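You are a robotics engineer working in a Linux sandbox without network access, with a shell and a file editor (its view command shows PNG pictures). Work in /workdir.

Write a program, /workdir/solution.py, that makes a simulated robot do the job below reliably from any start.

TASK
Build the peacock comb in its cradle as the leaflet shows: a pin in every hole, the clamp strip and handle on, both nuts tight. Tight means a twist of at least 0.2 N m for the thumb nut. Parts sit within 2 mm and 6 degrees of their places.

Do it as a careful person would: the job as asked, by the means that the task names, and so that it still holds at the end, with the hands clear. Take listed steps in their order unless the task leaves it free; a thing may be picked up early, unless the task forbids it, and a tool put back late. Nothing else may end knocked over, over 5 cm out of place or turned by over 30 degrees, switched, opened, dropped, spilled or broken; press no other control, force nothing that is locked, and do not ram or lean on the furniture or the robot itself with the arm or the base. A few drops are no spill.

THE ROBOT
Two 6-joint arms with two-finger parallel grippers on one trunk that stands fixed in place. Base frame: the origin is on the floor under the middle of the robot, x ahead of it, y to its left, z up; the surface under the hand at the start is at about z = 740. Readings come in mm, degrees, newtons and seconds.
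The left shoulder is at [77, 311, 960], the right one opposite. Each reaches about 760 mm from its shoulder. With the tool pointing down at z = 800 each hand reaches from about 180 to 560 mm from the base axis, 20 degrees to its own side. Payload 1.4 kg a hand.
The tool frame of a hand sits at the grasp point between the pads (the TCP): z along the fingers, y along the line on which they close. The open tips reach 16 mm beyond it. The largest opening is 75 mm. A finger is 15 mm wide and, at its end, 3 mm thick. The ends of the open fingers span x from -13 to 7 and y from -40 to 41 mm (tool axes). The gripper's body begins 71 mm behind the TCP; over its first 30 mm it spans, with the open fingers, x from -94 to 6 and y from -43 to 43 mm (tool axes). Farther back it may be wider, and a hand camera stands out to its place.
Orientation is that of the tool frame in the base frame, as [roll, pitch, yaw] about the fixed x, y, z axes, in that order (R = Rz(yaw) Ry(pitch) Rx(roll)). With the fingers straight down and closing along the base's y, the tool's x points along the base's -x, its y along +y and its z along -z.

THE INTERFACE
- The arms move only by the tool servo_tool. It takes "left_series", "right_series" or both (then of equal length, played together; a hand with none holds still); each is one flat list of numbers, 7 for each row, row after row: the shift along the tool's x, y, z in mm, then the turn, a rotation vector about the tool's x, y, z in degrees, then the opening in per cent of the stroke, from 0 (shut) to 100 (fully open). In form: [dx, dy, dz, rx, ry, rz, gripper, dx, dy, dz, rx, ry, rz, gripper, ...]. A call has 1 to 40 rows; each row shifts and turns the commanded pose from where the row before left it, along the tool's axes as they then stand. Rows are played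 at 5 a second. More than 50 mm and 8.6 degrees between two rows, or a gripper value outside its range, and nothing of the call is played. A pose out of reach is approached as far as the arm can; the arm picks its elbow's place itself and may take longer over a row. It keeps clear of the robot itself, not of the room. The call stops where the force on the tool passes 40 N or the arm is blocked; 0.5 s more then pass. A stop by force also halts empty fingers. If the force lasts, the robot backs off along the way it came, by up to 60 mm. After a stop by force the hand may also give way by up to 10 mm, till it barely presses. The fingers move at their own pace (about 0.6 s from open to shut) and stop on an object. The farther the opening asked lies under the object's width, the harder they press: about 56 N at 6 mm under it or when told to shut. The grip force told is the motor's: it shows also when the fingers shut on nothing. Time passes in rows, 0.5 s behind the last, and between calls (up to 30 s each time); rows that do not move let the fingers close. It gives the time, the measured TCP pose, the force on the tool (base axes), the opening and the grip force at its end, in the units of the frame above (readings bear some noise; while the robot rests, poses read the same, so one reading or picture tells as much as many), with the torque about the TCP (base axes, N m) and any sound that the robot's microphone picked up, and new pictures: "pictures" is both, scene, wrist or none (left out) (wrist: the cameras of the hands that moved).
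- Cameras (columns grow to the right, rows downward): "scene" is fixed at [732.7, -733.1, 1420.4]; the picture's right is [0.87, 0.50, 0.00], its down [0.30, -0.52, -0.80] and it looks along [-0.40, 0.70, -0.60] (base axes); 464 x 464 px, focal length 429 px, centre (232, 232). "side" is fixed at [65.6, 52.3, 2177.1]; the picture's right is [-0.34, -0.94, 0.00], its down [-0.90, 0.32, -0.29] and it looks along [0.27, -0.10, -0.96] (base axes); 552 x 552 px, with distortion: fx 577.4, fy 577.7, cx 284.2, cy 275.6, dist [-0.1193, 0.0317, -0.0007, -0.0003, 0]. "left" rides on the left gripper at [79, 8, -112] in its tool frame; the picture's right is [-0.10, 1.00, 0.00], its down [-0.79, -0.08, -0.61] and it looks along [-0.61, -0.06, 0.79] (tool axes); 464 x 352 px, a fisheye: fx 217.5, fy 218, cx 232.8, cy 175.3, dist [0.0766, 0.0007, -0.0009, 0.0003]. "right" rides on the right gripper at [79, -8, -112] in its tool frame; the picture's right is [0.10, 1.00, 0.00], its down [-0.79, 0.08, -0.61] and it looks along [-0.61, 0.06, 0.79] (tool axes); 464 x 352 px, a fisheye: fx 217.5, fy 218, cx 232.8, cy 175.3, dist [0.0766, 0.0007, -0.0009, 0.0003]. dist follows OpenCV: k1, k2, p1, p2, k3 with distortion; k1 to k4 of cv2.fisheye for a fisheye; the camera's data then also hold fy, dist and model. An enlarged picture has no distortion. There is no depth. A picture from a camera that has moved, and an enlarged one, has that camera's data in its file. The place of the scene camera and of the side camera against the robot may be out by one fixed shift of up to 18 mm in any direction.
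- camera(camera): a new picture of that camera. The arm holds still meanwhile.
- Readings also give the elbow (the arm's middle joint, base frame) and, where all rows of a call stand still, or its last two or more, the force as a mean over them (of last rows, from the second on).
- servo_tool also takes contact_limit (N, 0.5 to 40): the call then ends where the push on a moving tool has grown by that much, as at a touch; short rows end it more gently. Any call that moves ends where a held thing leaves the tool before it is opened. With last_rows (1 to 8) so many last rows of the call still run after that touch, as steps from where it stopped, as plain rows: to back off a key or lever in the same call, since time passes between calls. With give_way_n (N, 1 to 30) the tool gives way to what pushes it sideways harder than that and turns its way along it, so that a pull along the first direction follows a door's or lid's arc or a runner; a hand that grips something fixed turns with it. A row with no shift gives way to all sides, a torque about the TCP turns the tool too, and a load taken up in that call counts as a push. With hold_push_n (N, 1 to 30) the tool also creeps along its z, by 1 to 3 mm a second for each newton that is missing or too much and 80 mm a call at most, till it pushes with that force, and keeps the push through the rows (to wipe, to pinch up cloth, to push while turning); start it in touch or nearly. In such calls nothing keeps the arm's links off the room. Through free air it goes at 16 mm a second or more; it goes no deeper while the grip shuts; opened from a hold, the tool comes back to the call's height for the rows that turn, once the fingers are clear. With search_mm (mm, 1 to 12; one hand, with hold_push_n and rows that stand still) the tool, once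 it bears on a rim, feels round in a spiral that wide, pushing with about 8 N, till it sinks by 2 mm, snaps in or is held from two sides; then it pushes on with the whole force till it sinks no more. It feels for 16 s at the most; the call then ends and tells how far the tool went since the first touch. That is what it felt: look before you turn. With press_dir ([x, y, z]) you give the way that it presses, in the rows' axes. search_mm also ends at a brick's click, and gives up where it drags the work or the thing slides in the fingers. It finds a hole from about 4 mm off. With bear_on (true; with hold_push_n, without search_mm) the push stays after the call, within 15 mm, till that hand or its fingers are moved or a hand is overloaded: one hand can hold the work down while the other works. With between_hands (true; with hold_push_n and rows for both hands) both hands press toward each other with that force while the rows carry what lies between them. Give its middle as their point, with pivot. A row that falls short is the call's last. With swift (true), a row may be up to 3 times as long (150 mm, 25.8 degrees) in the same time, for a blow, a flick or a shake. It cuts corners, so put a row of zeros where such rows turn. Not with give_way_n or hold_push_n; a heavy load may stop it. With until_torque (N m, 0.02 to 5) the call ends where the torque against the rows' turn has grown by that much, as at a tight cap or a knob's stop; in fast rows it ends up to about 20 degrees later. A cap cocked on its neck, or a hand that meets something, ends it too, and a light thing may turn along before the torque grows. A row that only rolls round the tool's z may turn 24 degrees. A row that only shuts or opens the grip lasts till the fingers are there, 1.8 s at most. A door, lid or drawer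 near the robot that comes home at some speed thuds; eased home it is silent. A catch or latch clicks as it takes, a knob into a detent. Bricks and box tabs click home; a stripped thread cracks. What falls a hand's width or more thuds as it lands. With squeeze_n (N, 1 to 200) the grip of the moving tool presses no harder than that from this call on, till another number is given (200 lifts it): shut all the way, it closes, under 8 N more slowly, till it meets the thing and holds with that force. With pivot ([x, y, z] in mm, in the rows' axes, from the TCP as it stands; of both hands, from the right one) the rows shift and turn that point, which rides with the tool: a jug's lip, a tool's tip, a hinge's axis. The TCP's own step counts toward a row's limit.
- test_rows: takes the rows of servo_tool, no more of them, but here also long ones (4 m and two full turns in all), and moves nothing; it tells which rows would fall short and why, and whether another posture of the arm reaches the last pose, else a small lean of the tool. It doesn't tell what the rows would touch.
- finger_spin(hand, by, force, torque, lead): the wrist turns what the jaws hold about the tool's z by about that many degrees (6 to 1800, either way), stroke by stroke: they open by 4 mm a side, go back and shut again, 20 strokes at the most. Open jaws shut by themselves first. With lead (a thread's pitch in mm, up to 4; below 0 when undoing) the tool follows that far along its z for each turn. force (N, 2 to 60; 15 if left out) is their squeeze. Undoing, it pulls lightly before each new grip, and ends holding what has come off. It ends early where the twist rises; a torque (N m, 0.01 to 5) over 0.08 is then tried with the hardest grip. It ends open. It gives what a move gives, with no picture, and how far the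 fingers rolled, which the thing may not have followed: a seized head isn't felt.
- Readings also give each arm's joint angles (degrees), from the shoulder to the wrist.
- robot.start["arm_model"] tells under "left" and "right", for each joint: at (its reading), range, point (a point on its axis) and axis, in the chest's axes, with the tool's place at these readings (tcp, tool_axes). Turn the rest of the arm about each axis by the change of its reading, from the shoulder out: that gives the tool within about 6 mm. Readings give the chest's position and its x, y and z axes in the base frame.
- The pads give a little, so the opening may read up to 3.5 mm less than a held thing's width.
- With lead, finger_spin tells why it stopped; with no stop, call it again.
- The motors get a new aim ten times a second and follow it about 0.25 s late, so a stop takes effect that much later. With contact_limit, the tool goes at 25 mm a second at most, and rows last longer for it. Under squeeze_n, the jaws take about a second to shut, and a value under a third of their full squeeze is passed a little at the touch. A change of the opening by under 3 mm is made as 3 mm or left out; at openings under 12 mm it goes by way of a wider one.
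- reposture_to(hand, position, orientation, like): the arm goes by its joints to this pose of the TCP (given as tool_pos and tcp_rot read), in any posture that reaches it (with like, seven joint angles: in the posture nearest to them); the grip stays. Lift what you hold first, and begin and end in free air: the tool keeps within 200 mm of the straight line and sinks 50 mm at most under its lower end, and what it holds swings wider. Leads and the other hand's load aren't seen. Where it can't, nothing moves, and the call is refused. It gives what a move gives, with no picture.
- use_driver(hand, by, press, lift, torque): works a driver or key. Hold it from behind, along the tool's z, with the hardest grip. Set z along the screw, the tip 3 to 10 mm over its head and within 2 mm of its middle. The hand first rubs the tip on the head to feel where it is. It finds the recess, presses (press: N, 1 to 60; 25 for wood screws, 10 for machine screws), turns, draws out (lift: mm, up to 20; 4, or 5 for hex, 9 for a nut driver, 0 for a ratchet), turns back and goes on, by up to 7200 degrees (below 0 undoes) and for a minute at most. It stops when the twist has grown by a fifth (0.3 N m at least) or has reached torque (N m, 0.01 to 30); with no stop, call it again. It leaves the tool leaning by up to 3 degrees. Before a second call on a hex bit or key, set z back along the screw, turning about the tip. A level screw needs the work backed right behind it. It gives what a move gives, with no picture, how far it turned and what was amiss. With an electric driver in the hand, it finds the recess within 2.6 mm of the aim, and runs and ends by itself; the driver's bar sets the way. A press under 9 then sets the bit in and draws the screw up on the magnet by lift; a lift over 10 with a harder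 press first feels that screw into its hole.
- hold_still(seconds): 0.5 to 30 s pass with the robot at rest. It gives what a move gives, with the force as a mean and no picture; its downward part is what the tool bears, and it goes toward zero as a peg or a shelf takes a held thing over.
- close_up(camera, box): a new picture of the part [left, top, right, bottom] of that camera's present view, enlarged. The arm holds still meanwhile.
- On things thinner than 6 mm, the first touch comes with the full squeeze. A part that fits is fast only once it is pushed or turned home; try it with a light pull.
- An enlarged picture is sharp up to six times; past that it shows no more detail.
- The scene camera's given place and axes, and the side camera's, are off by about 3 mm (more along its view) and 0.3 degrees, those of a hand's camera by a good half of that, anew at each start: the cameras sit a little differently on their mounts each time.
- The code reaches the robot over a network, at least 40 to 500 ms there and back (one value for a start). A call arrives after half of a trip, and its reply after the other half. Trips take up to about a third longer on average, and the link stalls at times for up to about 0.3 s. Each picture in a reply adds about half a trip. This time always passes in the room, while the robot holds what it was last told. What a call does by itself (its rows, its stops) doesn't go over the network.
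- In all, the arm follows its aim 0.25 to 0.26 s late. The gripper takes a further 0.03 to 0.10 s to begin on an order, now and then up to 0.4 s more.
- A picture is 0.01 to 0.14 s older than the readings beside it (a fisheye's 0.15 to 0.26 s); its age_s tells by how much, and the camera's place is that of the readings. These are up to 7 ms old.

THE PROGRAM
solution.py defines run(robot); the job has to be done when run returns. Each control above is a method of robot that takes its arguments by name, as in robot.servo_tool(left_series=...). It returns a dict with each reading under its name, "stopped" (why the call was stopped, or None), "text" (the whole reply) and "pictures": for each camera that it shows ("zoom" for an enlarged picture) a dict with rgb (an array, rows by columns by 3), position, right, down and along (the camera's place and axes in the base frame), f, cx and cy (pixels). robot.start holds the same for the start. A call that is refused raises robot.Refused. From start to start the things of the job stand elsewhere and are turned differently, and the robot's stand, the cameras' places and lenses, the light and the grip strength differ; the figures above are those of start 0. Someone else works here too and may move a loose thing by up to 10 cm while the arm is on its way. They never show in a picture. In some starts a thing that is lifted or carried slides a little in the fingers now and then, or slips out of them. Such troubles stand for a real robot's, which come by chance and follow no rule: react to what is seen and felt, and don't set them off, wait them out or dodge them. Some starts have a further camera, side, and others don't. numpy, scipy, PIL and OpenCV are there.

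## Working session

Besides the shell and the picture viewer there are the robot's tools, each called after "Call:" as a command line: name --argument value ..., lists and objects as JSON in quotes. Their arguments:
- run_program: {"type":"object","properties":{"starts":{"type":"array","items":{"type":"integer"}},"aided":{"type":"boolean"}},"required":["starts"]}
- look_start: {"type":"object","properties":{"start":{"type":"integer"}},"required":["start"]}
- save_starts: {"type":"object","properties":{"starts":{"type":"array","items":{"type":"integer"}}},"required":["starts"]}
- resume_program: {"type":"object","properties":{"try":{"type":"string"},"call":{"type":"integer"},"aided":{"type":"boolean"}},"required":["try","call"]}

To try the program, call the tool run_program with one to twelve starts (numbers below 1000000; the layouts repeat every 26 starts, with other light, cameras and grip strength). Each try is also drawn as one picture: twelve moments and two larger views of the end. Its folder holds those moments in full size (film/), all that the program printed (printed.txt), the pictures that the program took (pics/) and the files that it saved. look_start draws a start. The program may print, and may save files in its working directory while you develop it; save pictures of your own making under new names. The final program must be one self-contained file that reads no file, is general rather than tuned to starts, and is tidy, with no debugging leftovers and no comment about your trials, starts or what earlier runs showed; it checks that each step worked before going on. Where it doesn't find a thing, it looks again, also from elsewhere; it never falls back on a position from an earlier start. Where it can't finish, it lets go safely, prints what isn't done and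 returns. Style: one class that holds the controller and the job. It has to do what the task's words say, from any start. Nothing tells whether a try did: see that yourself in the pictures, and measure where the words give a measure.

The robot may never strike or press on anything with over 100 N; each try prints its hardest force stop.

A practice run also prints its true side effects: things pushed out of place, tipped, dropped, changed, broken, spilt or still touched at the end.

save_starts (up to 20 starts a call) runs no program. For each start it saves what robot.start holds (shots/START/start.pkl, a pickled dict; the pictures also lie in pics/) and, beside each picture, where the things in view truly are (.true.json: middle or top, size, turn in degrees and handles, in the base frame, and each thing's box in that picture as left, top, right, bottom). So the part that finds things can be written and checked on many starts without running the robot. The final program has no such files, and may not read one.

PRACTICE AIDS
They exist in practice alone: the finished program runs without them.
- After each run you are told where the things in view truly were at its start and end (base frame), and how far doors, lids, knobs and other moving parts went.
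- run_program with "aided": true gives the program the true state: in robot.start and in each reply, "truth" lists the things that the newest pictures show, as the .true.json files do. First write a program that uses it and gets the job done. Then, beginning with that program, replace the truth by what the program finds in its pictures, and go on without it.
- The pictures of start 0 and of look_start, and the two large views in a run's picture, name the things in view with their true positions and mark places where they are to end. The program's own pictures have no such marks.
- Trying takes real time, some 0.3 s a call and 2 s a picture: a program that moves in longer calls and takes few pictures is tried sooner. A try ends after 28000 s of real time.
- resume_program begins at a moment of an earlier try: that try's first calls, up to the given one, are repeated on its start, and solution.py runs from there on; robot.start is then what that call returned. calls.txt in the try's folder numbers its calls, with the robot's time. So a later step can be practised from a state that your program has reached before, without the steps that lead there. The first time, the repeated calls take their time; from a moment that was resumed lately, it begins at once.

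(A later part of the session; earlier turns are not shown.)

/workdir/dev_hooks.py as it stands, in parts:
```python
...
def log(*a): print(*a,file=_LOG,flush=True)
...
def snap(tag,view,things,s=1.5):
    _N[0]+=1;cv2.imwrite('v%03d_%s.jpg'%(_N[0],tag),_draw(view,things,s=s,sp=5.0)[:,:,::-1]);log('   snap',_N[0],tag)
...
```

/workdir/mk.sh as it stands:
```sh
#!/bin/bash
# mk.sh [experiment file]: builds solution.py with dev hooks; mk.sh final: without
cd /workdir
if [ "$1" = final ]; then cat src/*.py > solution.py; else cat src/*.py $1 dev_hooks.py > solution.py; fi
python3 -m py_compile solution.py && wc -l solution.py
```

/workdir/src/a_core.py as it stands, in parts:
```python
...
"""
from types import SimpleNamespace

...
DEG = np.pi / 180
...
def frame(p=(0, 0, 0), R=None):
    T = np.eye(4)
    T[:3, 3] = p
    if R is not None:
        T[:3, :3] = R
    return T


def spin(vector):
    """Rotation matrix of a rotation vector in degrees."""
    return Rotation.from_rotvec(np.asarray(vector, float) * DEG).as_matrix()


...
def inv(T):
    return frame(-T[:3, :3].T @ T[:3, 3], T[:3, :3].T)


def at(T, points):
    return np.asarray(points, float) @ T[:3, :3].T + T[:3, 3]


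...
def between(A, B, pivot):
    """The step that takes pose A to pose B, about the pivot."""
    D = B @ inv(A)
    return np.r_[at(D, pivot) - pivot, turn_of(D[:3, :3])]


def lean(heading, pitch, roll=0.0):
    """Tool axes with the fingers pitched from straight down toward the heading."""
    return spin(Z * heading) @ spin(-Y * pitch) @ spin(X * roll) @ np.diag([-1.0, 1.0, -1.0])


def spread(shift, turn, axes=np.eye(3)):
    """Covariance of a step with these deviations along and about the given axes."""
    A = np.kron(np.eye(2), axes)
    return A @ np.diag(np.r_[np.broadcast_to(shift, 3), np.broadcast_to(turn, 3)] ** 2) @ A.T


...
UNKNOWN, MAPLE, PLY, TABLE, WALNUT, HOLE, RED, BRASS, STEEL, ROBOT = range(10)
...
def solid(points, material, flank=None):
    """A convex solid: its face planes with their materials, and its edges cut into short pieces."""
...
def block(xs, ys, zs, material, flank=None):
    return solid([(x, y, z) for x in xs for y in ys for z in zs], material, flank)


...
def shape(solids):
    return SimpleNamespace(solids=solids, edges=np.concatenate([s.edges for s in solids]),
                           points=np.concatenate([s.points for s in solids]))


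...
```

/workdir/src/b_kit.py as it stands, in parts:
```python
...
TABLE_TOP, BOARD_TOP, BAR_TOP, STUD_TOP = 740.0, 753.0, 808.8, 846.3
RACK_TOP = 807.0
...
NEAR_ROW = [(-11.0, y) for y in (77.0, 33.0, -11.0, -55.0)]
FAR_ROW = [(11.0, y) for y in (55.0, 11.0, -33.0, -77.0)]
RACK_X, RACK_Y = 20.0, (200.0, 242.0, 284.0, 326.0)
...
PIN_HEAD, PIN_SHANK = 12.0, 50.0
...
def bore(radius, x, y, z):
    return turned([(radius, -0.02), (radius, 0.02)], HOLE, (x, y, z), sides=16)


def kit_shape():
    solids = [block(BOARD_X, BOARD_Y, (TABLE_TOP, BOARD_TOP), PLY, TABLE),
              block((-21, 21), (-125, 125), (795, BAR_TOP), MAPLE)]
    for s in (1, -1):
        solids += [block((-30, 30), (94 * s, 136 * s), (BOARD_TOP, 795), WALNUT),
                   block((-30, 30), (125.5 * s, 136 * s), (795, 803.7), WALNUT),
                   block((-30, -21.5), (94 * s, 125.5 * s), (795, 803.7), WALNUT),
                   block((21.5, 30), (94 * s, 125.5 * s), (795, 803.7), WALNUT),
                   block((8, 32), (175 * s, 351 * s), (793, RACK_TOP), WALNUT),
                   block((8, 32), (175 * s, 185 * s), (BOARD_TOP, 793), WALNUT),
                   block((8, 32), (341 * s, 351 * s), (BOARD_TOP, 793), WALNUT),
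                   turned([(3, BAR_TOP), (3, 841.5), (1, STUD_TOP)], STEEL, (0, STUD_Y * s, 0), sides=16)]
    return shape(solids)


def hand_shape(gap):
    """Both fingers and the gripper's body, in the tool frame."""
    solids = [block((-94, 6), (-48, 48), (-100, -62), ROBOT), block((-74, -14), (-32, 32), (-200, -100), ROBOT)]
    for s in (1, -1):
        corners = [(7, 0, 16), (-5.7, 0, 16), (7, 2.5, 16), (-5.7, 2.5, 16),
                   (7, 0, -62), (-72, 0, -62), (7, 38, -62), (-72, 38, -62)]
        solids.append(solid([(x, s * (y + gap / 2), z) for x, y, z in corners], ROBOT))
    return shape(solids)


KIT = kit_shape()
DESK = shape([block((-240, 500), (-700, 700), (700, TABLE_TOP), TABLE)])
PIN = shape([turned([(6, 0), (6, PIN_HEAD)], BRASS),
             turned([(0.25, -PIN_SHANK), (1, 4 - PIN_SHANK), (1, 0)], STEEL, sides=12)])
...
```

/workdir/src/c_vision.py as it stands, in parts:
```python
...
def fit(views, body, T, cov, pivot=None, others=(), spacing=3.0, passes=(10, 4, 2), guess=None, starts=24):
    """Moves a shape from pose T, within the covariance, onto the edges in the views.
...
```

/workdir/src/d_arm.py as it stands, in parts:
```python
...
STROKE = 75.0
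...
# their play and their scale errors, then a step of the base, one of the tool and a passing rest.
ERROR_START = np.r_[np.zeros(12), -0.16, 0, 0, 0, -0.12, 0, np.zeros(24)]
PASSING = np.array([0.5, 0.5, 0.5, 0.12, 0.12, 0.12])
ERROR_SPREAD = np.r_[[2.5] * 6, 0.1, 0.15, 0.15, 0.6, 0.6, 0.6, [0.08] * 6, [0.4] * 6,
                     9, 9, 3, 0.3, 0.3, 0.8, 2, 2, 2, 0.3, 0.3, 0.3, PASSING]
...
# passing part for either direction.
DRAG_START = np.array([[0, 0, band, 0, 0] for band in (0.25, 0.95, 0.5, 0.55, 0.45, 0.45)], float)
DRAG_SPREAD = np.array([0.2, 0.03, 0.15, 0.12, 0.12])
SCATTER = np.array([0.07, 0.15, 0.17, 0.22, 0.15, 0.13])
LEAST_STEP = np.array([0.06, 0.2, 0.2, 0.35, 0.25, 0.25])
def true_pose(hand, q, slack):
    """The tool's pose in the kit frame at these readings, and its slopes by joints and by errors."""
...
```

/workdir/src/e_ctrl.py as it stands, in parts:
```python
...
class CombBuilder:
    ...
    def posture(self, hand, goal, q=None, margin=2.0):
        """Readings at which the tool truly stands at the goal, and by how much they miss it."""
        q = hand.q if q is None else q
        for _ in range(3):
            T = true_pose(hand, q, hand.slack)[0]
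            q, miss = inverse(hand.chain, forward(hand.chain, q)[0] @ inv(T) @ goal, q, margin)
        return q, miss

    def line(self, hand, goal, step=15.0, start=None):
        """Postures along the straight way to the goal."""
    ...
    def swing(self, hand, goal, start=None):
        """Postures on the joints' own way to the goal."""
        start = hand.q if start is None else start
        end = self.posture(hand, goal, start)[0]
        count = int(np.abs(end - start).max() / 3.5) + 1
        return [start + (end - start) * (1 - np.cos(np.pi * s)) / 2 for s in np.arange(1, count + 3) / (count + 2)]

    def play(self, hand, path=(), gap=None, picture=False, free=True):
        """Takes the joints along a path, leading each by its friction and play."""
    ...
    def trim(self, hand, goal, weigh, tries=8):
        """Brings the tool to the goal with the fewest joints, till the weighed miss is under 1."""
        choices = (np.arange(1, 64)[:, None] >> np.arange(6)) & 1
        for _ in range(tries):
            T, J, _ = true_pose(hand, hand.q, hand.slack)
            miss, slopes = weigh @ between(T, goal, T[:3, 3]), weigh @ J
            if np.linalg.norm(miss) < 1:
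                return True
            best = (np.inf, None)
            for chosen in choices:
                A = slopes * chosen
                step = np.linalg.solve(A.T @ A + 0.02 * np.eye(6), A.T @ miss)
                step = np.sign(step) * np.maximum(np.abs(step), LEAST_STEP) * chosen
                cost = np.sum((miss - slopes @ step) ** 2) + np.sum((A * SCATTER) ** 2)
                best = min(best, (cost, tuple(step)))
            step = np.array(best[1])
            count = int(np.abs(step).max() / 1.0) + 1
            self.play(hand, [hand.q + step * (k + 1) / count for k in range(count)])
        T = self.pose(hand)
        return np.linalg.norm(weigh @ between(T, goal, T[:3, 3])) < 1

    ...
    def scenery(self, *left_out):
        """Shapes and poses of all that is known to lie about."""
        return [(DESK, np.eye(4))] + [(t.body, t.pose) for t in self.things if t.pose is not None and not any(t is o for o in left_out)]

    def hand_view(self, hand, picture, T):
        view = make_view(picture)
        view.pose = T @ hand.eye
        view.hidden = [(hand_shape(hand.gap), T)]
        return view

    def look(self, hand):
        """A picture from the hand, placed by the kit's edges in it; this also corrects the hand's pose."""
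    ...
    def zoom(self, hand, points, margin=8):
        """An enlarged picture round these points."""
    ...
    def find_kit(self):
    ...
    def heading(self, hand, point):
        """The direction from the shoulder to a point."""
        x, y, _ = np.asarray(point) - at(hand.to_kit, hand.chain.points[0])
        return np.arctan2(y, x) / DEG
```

View /workdir/tmp/a.png

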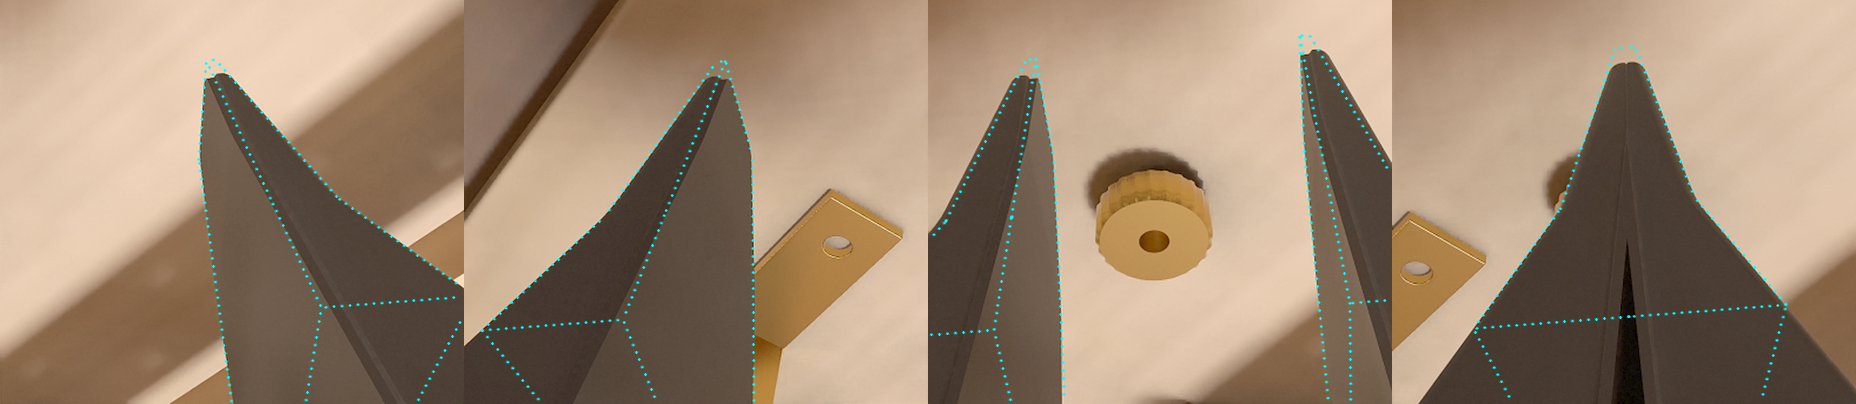

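```bash
cd /workdir && python3 - <<'EOF'
import re
s=open('src/b_kit.py').read()
a=s.index('def hand_shape');b=s.index('KIT = kit_shape()')
s=s[:a]+'''def finger_solids(gap, sections):
    """Both fingers between cross-sections, each given as its z, its front x and its thickness there."""
    def corners(side, z, front, thick):
        back = -7.1 - 0.79 * (15.3 - z)
        return [(x, side * (y + gap / 2), z) for x, t in ((front, thick), (back, min(thick, 2))) for y in (0, t)]
    return [solid([c for section in part for c in corners(side, *section)], ROBOT) for side in (1, -1) for part in sections]


FINGER_END = [(16.1, 5.2, 1.1), (12, 7.3, 1.8), (-14.1, 7.3, 6.33)]
FINGER_ROOT = [(-14.1, 7.3, 6.33), (-66, 7.3, 28)]


@lru_cache(maxsize=None)
def hand_shape(gap):
    """The fingers, the gripper's body, the wrist and the camera, in the tool frame."""
    return shape(finger_solids(gap, (FINGER_END, FINGER_ROOT))
                 + [block((-94, 6), (-48, 48), (-101, -66), ROBOT), block((-78, -10), (-34, 34), (-200, -101), ROBOT),
                    block((6, 93), (-22, 22), (-132, -97), ROBOT)])


'''+s[b:]
s=s.replace("    return shape(solids)\n\n\ndef finger","    solids += [bore(3.5, x, y, BAR_TOP) for x, y in NEAR_ROW + FAR_ROW][:0]\n    return shape(solids)\n\n\ndef finger").replace("    solids += [bore(3.5, x, y, BAR_TOP) for x, y in NEAR_ROW + FAR_ROW][:0]\n","")
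open('src/b_kit.py','w').write(s)
s=open('src/a_core.py').read()
s=s.replace("from types import","from functools import lru_cache\nfrom types import")
open('src/a_core.py','w').write(s)
s=open('src/e_ctrl.py').read()
s=s.replace("hand_shape(hand.gap)","hand_shape(round(hand.gap))")
s=s.replace("""                best = min(best, (cost, tuple(step)))
""","""                best = min(best, (cost, tuple(step)))
""")
open('src/e_ctrl.py','w').write(s)
s=open('src/d_arm.py').read()
s=s.replace("SCATTER = np.array([0.07, 0.15, 0.17, 0.22, 0.15, 0.13])","SCATTER = np.array([0.1, 0.15, 0.25, 0.27, 0.15, 0.13])").replace("(0.25, 0.95, 0.5, 0.55, 0.45, 0.45)","(0.26, 0.88, 0.46, 0.44, 0.34, 0.39)")
s=s.replace("np.r_[np.zeros(12), -0.16, 0, 0, 0, -0.12, 0, np.zeros(24)]","np.r_[np.zeros(12), -0.16, -0.05, -0.03, 0, -0.05, -0.03, np.zeros(24)]").replace("[0.08] * 6","[0.04] * 6")
s+='''def demands(T, points, across, up, turn, slide=-Z):
    """Weights on a step of the tool: the points may miss by so many mm, if they can still slide there."""
    rows = [np.c_[np.zeros((3, 3)), np.eye(3) / turn]]
    for point in np.atleast_2d(points):
        moves = np.c_[np.eye(3), np.cross(np.eye(3), point - T[:3, 3]).T * DEG]
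        rows += [(moves[:2] - np.outer(slide[:2] / slide[2], moves[2])) / across, moves[2:] / up]
    return np.concatenate(rows)


'''
open('src/d_arm.py','w').write(s)
EOF
cat > src/f_job.py <<'EOF'
    # ------------------------------------------------------------ getting ready

    def park(self, hand):
        self.play(hand, self.swing(hand, hand.to_kit @ frame((265, 440 * hand.side, 1010), lean(0, 0))))

    def aimed(self, hand, point, pitch):
        return frame(point, lean(self.heading(hand, point), pitch))

    def calibrate(self, hand):
        """Finds the hand against the kit, and its camera against its fingers."""
        for point, pitch in (((-130, 120 * hand.side, 940), 15), ((-150, 30 * hand.side, 880), 5)):
            self.play(hand, self.swing(hand, self.aimed(hand, point, pitch)), gap=STROKE, picture=True)
            view = self.look(hand)
        T = view.pose @ inv(hand.eye)
        views = [self.zoom(hand, at(T, [(7, y, 16), (-15, y, 0), (7, y, -10)])) for y in (hand.gap / 2, -hand.gap / 2)]
        for view in views:
            view.hidden = []
        fingers = shape(finger_solids(hand.gap, (FINGER_END, FINGER_ROOT)))
        seen = fit(views, fingers, T, spread(2, 0.17), views[0].pose[:3, 3], [(KIT, np.eye(4))] + self.scenery(), 5, (36, 12, 4))
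        log('fingers', between(np.eye(4), inv(T) @ seen.pose, np.zeros(3)), seen.found)
        hand.eye = inv(seen.pose) @ T @ hand.eye
        hand.error[30:36] += between(np.eye(4), inv(T) @ seen.pose, np.zeros(3))
        hand.view = None

    # ------------------------------------------------------------ taking and placing

    def measure(self, hand, thing, pose, cov, pivot=None, passes=(24, 8, 3)):
        """Fits a thing to an enlarged picture of the place where it should be."""
        view = self.zoom(hand, at(pose, thing.body.points))
        seen = fit([view], thing.body, pose, cov, pivot, [(KIT, np.eye(4))] + self.scenery(thing), 4, passes)
        log('   measure', thing.name, between(pose, seen.pose, pose[:3, 3]), 'found %.2f n %d' % (seen.found, seen.count), np.sqrt(np.diag(seen.cov)))
        snap(thing.name, view, [(thing.body, seen.pose), (KIT, np.eye(4))])
        return seen

    def watch_load(self, hand):
        """Measures how the load sits between the fingers."""
        thing, T = hand.load, self.look(hand).pose @ inv(hand.eye)
        pose = T @ hand.grip
        seen = self.measure(hand, thing, pose, spread((1, 0.7, 1), (1.5, 3, 1.5), T[:3, :3]), at(T, (0, 0, 11)))
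        hand.grip = inv(T) @ seen.pose
        log('   grip', hand.grip[:3, 3], hand.grip[:3, 2])
        return seen

    def hover(self, hand, entry, height):
        """The pose from which the shoulder alone sinks the tool by this height to the entry pose."""
        q = self.posture(hand, entry)[0]
        J = true_pose(hand, q, hand.slack)[1]
        q = q + np.eye(6)[1] * height / J[2, 1]
        return true_pose(hand, q, hand.slack)[0], J[:, 1]

    def sink(self, hand, depth, picture=False):
        J = true_pose(hand, hand.q, hand.slack)[1]
        count = int(depth / 3) + 1
        self.play(hand, [hand.q - np.eye(6)[1] * depth / J[2, 1] * (k + 1) / count for k in range(count)], picture=picture, free=False)

    def upright(self, hand, place):
        """The tool pose that sets the load upright at the place with the least turn."""
        T = self.pose(hand)
        axis = (T @ hand.grip)[:3, 2]
        R = spin(np.cross(axis, Z) / DEG) @ T[:3, :3]
        return frame(place - R @ hand.grip[:3, 3], R)

    def take_pin(self, hand, pin):
        R = lean(self.heading(hand, pin.pose[:3, 3]), 36)
        G = frame(at(pin.pose, (0, 0, 7.5)) - R @ (1.5, 0, 12), R)
        self.play(hand, self.swing(hand, frame(Z * 45) @ G), gap=28)
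        self.play(hand, self.line(hand, frame(Z * 16) @ G), picture=True)
        self.measure(hand, pin, pin.pose, spread((0.7, 0.7, 0.5), 2))
        self.play(hand, self.line(hand, frame(Z * 1) @ G, 5))
        self.trim(hand, G, demands(G, at(G, (0, 0, 12)), 1.2, 1.2, 3))
        self.play(hand, gap=0, picture=True)
        T = self.look(hand).pose @ inv(hand.eye)
        hand.load, hand.grip, pin.pose = pin, inv(T) @ pin.pose, None
        log('   grip', hand.grip[:3, 3], hand.grip[:3, 2])
        hand.grip[1, 3] = 0
        self.watch_load(hand)
        self.play(hand, self.line(hand, frame(Z * 58) @ T, 8) , picture=True, free=False)
        self.watch_load(hand)
        self.play(hand, self.line(hand, frame(Z * 102) @ T))

    def set_pin(self, hand, hole):
        pin = hand.load
        mouth = np.array([*hole, BAR_TOP])
        R = lean(self.heading(hand, mouth), 36)
        self.play(hand, self.swing(hand, frame(mouth + Z * 100 - R @ hand.grip[:3, 3], R)))
        self.play(hand, self.line(hand, self.upright(hand, mouth + Z * 62)), picture=True)
        self.watch_load(hand)
        for _ in range(4):
            G, slide = self.hover(hand, self.upright(hand, mouth + Z * PIN_SHANK), 6)
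            tip = at(G @ hand.grip, -Z * PIN_SHANK)
            weigh = demands(G, tip, 0.8, 2.5, 2.5, slide[:3] + np.cross(slide[3:] * DEG, tip - G[:3, 3]))
            miss = np.linalg.norm(weigh @ between(self.pose(hand), G, G[:3, 3]))
            log('   miss', miss)
            if miss < 1.4:
                break
            self.trim(hand, G, weigh)
            self.look(hand)
        self.watch_load(hand)
        self.sink(hand, at(self.pose(hand) @ hand.grip, -Z * PIN_SHANK)[2] - BAR_TOP + 6, picture=True)
        self.watch_load(hand)
        self.play(hand, self.line(hand, self.upright(hand, mouth + Z * 20), 5), picture=True, free=False)
        self.watch_load(hand)
        self.play(hand, self.line(hand, self.upright(hand, mouth), 4), picture=True, free=False)
        self.watch_load(hand)
        self.play(hand, gap=24)
        hand.load, pin.pose = None, frame(mouth)
        self.play(hand, self.line(hand, frame(Z * 45) @ self.pose(hand)), picture=True)
        self.measure(hand, pin, pin.pose, spread((0.7, 0.7, 3), 2))

EOF
cat > exp/e3.py <<'EOF'

def run(robot):
    b=CombBuilder(robot);b.find_kit()
    for hand in b.hands: b.park(hand)
    b.things=[SimpleNamespace(name='pin',body=PIN,pose=frame((RACK_X,y*s,RACK_TOP))) for s in (1,-1) for y in RACK_Y]
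    for hand,pins,holes in ((b.hands[0],b.things[:2],NEAR_ROW[:2]),(b.hands[1],b.things[4:6],NEAR_ROW[2:])):
        b.calibrate(hand)
        b.play(hand,b.line(hand,frame(Z*60)@b.pose(hand)))
        for pin,hole in zip(pins,holes):
            b.take_pin(hand,pin);b.set_pin(hand,hole)
        b.play(hand,b.line(hand,frame(Z*40)@b.pose(hand)))
        b.park(hand)
EOF
./mk.sh exp/e3.py
```

```text
883 solution.py
```

Call:
run_program --starts '[0]'

```text
start 0: the program ran to its end; ended at 249 s after 153 calls; force stops 0; side effects: none; picture: runs/011_start0/film.png
truly, at the start (base frame, mm): comb pin middle [531.0, 180.0, 788.0], turned -90.0 degrees; comb pin middle [531.0, 222.0, 788.0], turned -90.0 degrees; comb pin middle [531.0, 264.0, 788.0], turned -90.0 degrees; comb pin middle [531.0, 306.0, 788.0], turned -90.0 degrees; comb pin middle [531.0, -220.0, 788.0], turned -90.0 degrees; comb pin middle [531.0, -262.0, 788.0], turned -90.0 degrees; comb pin middle [531.0, -304.0, 788.0], turned -90.0 degrees; comb pin middle [531.0, -346.0, 788.0], turned -90.0 degrees; clamp strip middle [406.0, 180.0, 765.0], turned -90.0 degrees; comb handle middle [406.0, -220.0, 775.0], turned -90.0 degrees; thumb nut middle [428.0, -66.0, 760.0], turned 125.0 degrees; thumb nut middle [456.0, -192.0, 760.0], turned -65.0 degrees
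truly, at the end (base frame, mm): comb pin middle [500.0, 58.0, 790.0], turned -107.0 degrees; comb pin middle [499.0, 14.0, 790.0], turned -113.0 degrees; comb pin middle [531.0, 264.0, 788.0], turned -90.0 degrees; comb pin middle [531.0, 306.0, 788.0], turned -90.0 degrees; comb pin middle [499.0, -31.0, 790.0], turned -69.0 degrees; comb pin middle [499.0, -75.0, 790.0], turned -72.0 degrees; comb pin middle [531.0, -304.0, 788.0], turned -90.0 degrees; comb pin middle [531.0, -346.0, 788.0], turned -90.0 degrees; clamp strip middle [406.0, 180.0, 765.0], turned -90.0 degrees; comb handle middle [406.0, -220.0, 775.0], turned -90.0 degrees; thumb nut middle [428.0, -66.0, 760.0], turned 125.0 degrees; thumb nut middle [456.0, -192.0, 760.0], turned -65.0 degrees
```

```bash
cd /workdir; cut -c1-175 runs/011_start0/dev.txt | head -90
```

```text
#1 l t4 rows 3 at [-243.9  460.4 1010.7] err [ 0.  -0.1  0.7  0.2 -0.2 -0. ] dq [ 2.5 -1.8  1.9  0.1 -0.9  2.2] F [1.3, 1.0, 0.5] [0.02, -0.01, -0.05] gap 75.1 0.0
#2 r t6 rows 4 at [-244.4 -419.1 1011.1] err [ 0.3  0.5  1.1 -0.2 -0.1 -0. ] dq [ 4.8 -1.4  1.9  0.  -0.7  4.5] F [2.1, -1.9, 0.9] [-0.01, -0.01, 0.01] gap 75.1 0.0
#3 l t11 rows 20 at [-130.9  118.9  936.7] err [-0.9 -1.1 -3.3  0.1  0.5 -0. ] dq [ 61.4  16.1  -3.9 -26.9  -0.1  29.3] F [-2.0, 2.6, -0.6] [-0.01, 0.05, -0.07] gap 75.1 0.1
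   look#3 l corr [-2.39  0.61 -1.69  0.98  0.44 -0.9 ] found 0.74 n 670 sd [0.47 0.45 0.53 0.08 0.16 0.07] 
#4 l t15 rows 8 at [-149.9   30.3  881.2] err [ 0.1  0.3  1.2 -0.2  0.1  0. ] dq [ 11.5  20.3 -18.2   6.5  -0.3   0.5] F [-1.8, 3.1, -0.1] [0.0, -0.01, -0.01] gap 75.1 0.0
   look#4 l corr [ 2.04  0.8  -1.29  0.36  0.02  0.14] found 0.68 n 661 sd [0.31 0.34 0.44 0.09 0.14 0.06] 
fingers [ 1.51  1.13 -1.41  0.15 -0.43 -0.09] 0.5460636275582554
#7 l t18 rows 5 at [-147.8   32.4  938.9] err [ 0.4 -0.6 -2.3 -0.1 -0.1 -0.2] dq [ -0.   -0.7 -12.6  13.2  -0.   -0. ] F [-2.7, 2.6, -1.4] [-0.01, -0.05, 0.0] gap 75.1 0.1
#8 l t23 rows 19 at [ 14.8 204.4 869.6] err [ 0.4  3.  -0.5  0.6  0.3  0.4] dq [-29.8 -11.1  38.9 -58.4   0.2   0.2] F [3.8, -1.2, 0.1] [0.03, 0.04, 0.01] gap 27.9 0.1
#9 l t25 rows 2 at [ 14.8 201.4 840.4] err [ 0.5 -0.1 -0.7  0.1 -0.2  0. ] dq [ 0.2  2.6  3.3 -6.3 -0.5  0.1] F [2.9, -1.5, 2.1] [0.06, 0.05, 0.0] gap 27.9 0.1
   look#9 l corr [ 1.92  2.45  1.72 -0.07 -0.12  0.02] found 0.63 n 753 sd [0.21 0.2  0.16 0.06 0.13 0.07] 
   measure pin [0.43 0.1  0.33 0.84 2.12 2.55] found 0.41 n 185 [0.24 0.08 0.14 0.1  0.24 1.67]
   snap 1 pin
#11 l t28 rows 4 at [ 14.3 201.6 825.8] err [-0.   0.2 -0.3  0.1  0.1 -0.1] dq [ 0.3  1.6  1.5 -2.8  0.1  0.3] F [-1.8, 0.3, 1.5] [0.03, 0.09, 0.02] gap 27.9 0.0
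#12 l t29 rows 0 at [ 14.4 201.5 825.4] err [ 0.1 -0.1 -0.4 -0.1 -0.1  0. ] dq  F [0.2, 0.3, 2.3] [0.03, 0.09, -0.01] gap 10.3 55.9
   look#12 l corr [ 0.26  0.05 -0.06 -0.05  0.02 -0.03] found 0.69 n 719 sd [0.17 0.17 0.12 0.05 0.12 0.06] 
   grip [ 6.32 -0.17 18.07] [-0.59 -0.   -0.81]
   measure pin [ 0.49 -0.05 -0.28  0.69  1.96 -1.6 ] found 0.48 n 147 [0.32 0.12 0.14 0.11 0.23 1.37]
   snap 2 pin
   grip [ 6.1   0.07 18.58] [-0.62 -0.   -0.79]
#14 l t32 rows 8 at [ 13.8 201.4 881.5] err [-0.9 -0.2 -1.8  0.1  0.2 -0.1] dq [-0.  -5.6 -5.9 11.5 -0.  -0. ] F [-0.3, 0.1, -1.4] [0.03, -0.05, -0.03] gap 10.3 56.5
   look#14 l corr [ 0.49  0.23  0.4  -0.08 -0.13  0.07] found 0.74 n 830 sd [0.21 0.22 0.21 0.05 0.08 0.05] 
   measure pin [ 0.93 -0.29 -0.41 -0.22  0.43  1.69] found 0.37 n 202 [0.31 0.1  0.15 0.11 0.25 1.37]
   snap 3 pin
   grip [ 5.55  0.03 19.48] [-0.62  0.   -0.78]
#16 l t35 rows 4 at [ 14.  201.5 924.7] err [-0.7 -0.1 -2.7  0.1  0.3  0. ] dq [-0.  -2.8 -6.6  9.3 -0.  -0. ] F [0.0, 0.2, -1.2] [-0.01, -0.04, 0.0] gap 10.3 56.2
#17 l t38 rows 7 at [-19.6  80.4 926.8] err [-2.5  0.  -1.  -0.2  0.4  0.1] dq [14.7  3.  -5.2  1.7 -0.   0.2] F [-3.0, 2.4, -1.3] [-0.01, 0.01, 0.02] gap 10.3 56.1
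#18 l t40 rows 3 at [-19.2  79.8 887.9] err [-1.4 -0.9 -1.6 -0.2  0.1 -0.2] dq [  0.1   0.5   9.3 -12.5   0.5  -0.2] F [0.6, 0.7, 1.4] [-0.02, 0.05, -0.01] gap 10.3 55.8
   look#18 l corr [ 0.27 -0.45  0.78  0.1  -0.12  0.01] found 0.70 n 785 sd [0.27 0.16 0.27 0.06 0.09 0.07] 
   measure pin [ 0.97 -0.77 -0.4  -0.48 -0.62 -0.18] found 0.46 n 202 [0.28 0.17 0.13 0.16 0.23 1.36]
   snap 4 pin
   grip [ 4.84 -0.18 20.55] [-0.61  0.   -0.79]
   miss 3.8024112959754186
#20 l t42 rows 2 at [-18.3  80.1 882.8] err [-0.5  0.  -1.3  0.   0.2  0. ] dq [ 0.   0.6  0.  -0.4  0.  -1.4] F [-1.2, 1.3, 0.1] [0.03, 0.02, 0.03] gap 10.3 55.8
   look#21 l corr [-0.64  0.41 -0.65  0.12  0.06  0.01] found 0.68 n 781 sd [0.22 0.15 0.22 0.05 0.07 0.06] 
   miss 1.2531084045306984
   measure pin [ 0.13 -0.04  0.02  0.07  0.06  0.09] found 0.48 n 203 [0.27 0.17 0.13 0.17 0.23 1.36]
   snap 5 pin
   grip [ 4.73 -0.15 20.62] [-0.61  0.   -0.79]
#23 l t45 rows 4 at [-19.1  80.6 875.4] err [ 1.2 -0.7  3.5 -0.2 -0.5  0. ] dq [0.  1.3 0.  0.  0.  0. ] F [-1.9, 1.8, 1.3] [-0.01, 0.01, -0.01] gap 10.3 55.9
   look#23 l corr [ 0.01 -0.02  0.2   0.02 -0.01  0.01] found 0.68 n 802 sd [0.2  0.13 0.2  0.05 0.07 0.05] 
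   measure pin [ 0.23 -0.17 -0.12  0.03  0.03 -0.12] found 0.51 n 197 [0.26 0.17 0.13 0.16 0.24 1.36]
   snap 6 pin
   grip [ 4.57 -0.18 20.89] [-0.61  0.   -0.79]
#25 l t48 rows 6 at [-18.2  80.8 849.1] err [ 0.7 -1.   1.   0.  -0.3 -0.1] dq [-0.4  2.   3.9 -6.7 -0.8  0.1] F [0.5, -0.3, 0.6] [0.04, 0.05, 0.01] gap 10.3 56.2
   look#25 l corr [-0.18  0.14  0.01  0.09  0.1   0.01] found 0.69 n 748 sd [0.21 0.11 0.16 0.05 0.09 0.06] 
   measure pin [ 0.39 -0.45 -0.22  0.03 -0.19 -0.19] found 0.55 n 137 [0.23 0.16 0.11 0.13 0.17 1.35]
   snap 7 pin
   grip [ 4.26 -0.37 21.41] [-0.61  0.   -0.79]
#27 l t51 rows 6 at [-17.8  81.3 829. ] err [ 1.5 -0.9  0.7 -0.1 -0.3 -0. ] dq [-0.2  2.1  1.8 -3.6 -0.4  0. ] F [0.8, -0.9, 1.7] [0.04, 0.07, 0.03] gap 10.3 55.5
   look#27 l corr [ 0.01 -0.43  0.18  0.    0.05 -0.01] found 0.67 n 762 sd [0.19 0.1  0.13 0.04 0.09 0.06] 
   measure pin [-0.62  0.61  0.23  0.39  0.05  0.2 ] found 0.44 n 143 [0.25 0.17 0.11 0.13 0.19 1.37]
   snap 8 pin
   grip [ 4.78 -0.16 20.71] [-0.61 -0.   -0.79]
#29 l t53 rows 0 at [-19.5  81.9 826.7] err [-1.7  1.  -2.5  0.1  0.1 -0. ] dq  F [0.0, -0.8, 0.7] [0.04, 0.03, 0.01] gap 24.3 0.0
#30 l t55 rows 4 at [-19.   81.5 871.4] err [ 0.5 -0.4 -0.3  0.   0.  -0. ] dq [-0.  -4.5 -4.2  8.8 -0.  -0. ] F [-1.1, 0.3, -1.7] [0.0, -0.05, 0.0] gap 24.3 0.0
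   look#30 l corr [-0.05  0.14 -0.16  0.03  0.05  0.  ] found 0.67 n 808 sd [0.23 0.14 0.22 0.05 0.08 0.06] 
   measure pin [ 0.67 -0.58 -0.59 -0.46 -0.69  0.15] found 0.50 n 182 [0.21 0.14 0.18 0.16 0.25 1.46]
   snap 9 pin
#32 l t59 rows 8 at [ 14.2 241.1 870.9] err [-0.  -1.9  0.8  0.  -0.  -0.2] dq [-19.5  -3.    4.2   0.7   0.8   1. ] F [1.9, -0.6, -0.3] [0.0, -0.04, -0.07] gap 28.3 0.0
#33 l t60 rows 2 at [ 13.4 242.8 839.9] err [-0.8 -0.2 -1.2  0.1  0.2  0. ] dq [-0.2  2.9  3.1 -6.  -0.1 -0.1] F [0.5, 0.1, 1.5] [-0.05, 0.06, -0.02] gap 28.3 0.1
   look#33 l corr [ 0.39 -0.14  0.24 -0.18 -0.05  0.11] found 0.68 n 689 sd [0.16 0.21 0.11 0.06 0.1  0.09] 
   measure pin [-0.2   0.05 -0.13  0.54  2.32 -2.96] found 0.44 n 177 [0.27 0.06 0.14 0.08 0.25 1.75]
   snap 10 pin
#35 l t63 rows 3 at [ 13.7 242.9 825.5] err [-0.5 -0.1 -0.6 -0.1 -0.   0.1] dq [-0.   1.6  1.2 -2.9  0.  -0.2] F [0.1, 0.0, 2.0] [-0.03, 0.06, 0.02] gap 28.3 0.0
#36 l t64 rows 0 at [ 13.6 242.7 825.1] err [-0.2 -0.1 -0.4  0.   0.1 -0.2] dq  F [-0.7, -0.1, 0.7] [-0.01, 0.03, 0.07] gap 10.4 56.2
   look#36 l corr [ 0.04  0.06 -0.1  -0.07 -0.    0.05] found 0.69 n 651 sd [0.15 0.18 0.1  0.05 0.1  0.08] 
   grip [ 5.41  0.32 18.36] [-0.59 -0.   -0.81]
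   measure pin [ 1.16 -0.3  -0.27  0.42  3.18 -2.75] found 0.35 n 134 [0.3  0.09 0.13 0.11 0.23 1.4 ]
   snap 11 pin
   grip [ 4.6  -0.1  19.28] [-0.63 -0.   -0.78]
#38 l t68 rows 8 at [ 13.6 242.7 881.8] err [ 0.  -0.1 -1.2  0.  -0.1  0. ] dq [-0.  -5.8 -5.9 11.8 -0.  -0. ] F [0.7, -0.7, -1.8] [-0.02, 0.01, -0.01] gap 10.4 55.6
   look#38 l corr [ 0.2  -0.01  0.13 -0.02 -0.05  0.05] found 0.75 n 726 sd [0.19 0.25 0.16 0.07 0.08 0.07] 
   measure pin [ 0.24 -0.09 -0.1  -0.15 -0.28 -1.45] found 0.38 n 197 [0.31 0.09 0.14 0.1  0.26 1.4 ]
   snap 12 pin
   grip [ 4.46 -0.15 19.51] [-0.63 -0.   -0.78]
#40 l t70 rows 4 at [ 14.1 243.1 926.2] err [ 0.5  0.3 -0.8 -0.  -0.3  0.1] dq [-0.1 -2.8 -6.7  9.7 -0.1 -0.1] F [-0.4, -0.9, -1.3] [-0.03, -0.03, 0.05] gap 10.4 56.0
#41 l t74 rows 9 at [-18.6  35.1 927.4] err [-1.1 -2.3  0.2 -0.3  0.3  0. ] dq [ 23.9  10.2 -15.8   5.6  -0.1   0.2] F [-3.1, 2.6, -1.7] [-0.04, -0.01, -0.02] gap 10.4 55.9
#42 l t75 rows 3 at [-17.8  37.8 884. ] err [ 0.5 -0.2 -4.8  0.1  0.1 -0.1] dq [ -0.2  -0.6  11.2 -13.7   0.2  -0.3] F [-2.0, 0.5, -0.5] [-0.01, -0.02, 0.04] gap 10.4 56.5
   look#42 l corr [-0.19 -0.69 -0.55  0.17  0.02 -0.08] found 0.70 n 671 sd [0.24 0.16 0.25 0.06 0.08 0.07] 
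   measure pin [ 0.05  0.06 -0.   -0.15 -0.03 -1.23] found 0.35 n 198 [0.26 0.19 0.12 0.16 0.21 1.41]
   snap 13 pin
   grip [ 4.45 -0.07 19.52] [-0.63  0.   -0.78]
   miss 1.9152105534414168
#44 l t78 rows 1 at [-17.6  37.  883.9] err [-0.8  0.4 -0.3  0.1  0.2  0.1] dq [ 0.   0.   0.  -0.4  0.  -0.3] F [-3.1, 1.8, -0.1] [0.03, -0.02, 0.03] gap 10.4 55.9
#45 l t79 rows 1 at [-17.5  37.3 883.9] err [-0.1  0.1  0.1  0.   0.  -0.1] dq [ 0.   0.   0.   0.   0.  -0.2] F [-1.7, 0.8, -0.4] [-0.05, -0.02, 0.05] gap 10.4 55.7
#46 l t80 rows 1 at [-17.4  37.2 884. ] err [ 0.2  0.1  0.1 -0.  -0.   0.1] dq [0.  0.  0.  0.  0.  0.2] F [0.5, -0.3, -0.9] [0.03, 0.01, 0.0] gap 10.4 55.5
#47 l t82 rows 1 at [-17.4  37.2 884. ] err [ 0.1  0.2 -0.   0.1 -0.1 -0.2] dq [0.  0.  0.  0.  0.  0.2] F [0.4, 0.1, 0.1] [0.0, 0.02, -0.03] gap 10.4 56.6
#48 l t83 rows 1 at [-17.5  37.1 884. ] err [ 0.1  0.1  0.   0.1 -0.1 -0.2] dq [0.  0.  0.  0.  0.  0.2] F [0.6, 0.6, -0.9] [0.03, 0.05, -0.05] gap 10.4 55.6
#49 l t85 rows 1 at [-17.8  36.9 883.2] err [-0.1 -0.3  0.9 -0.1 -0.1 -0.1] dq [0.  0.2 0.  0.  0.  0. ] F [-2.0, 0.7, 0.8] [-0.03, -0.01, 0.01] gap 10.4 55.7
```

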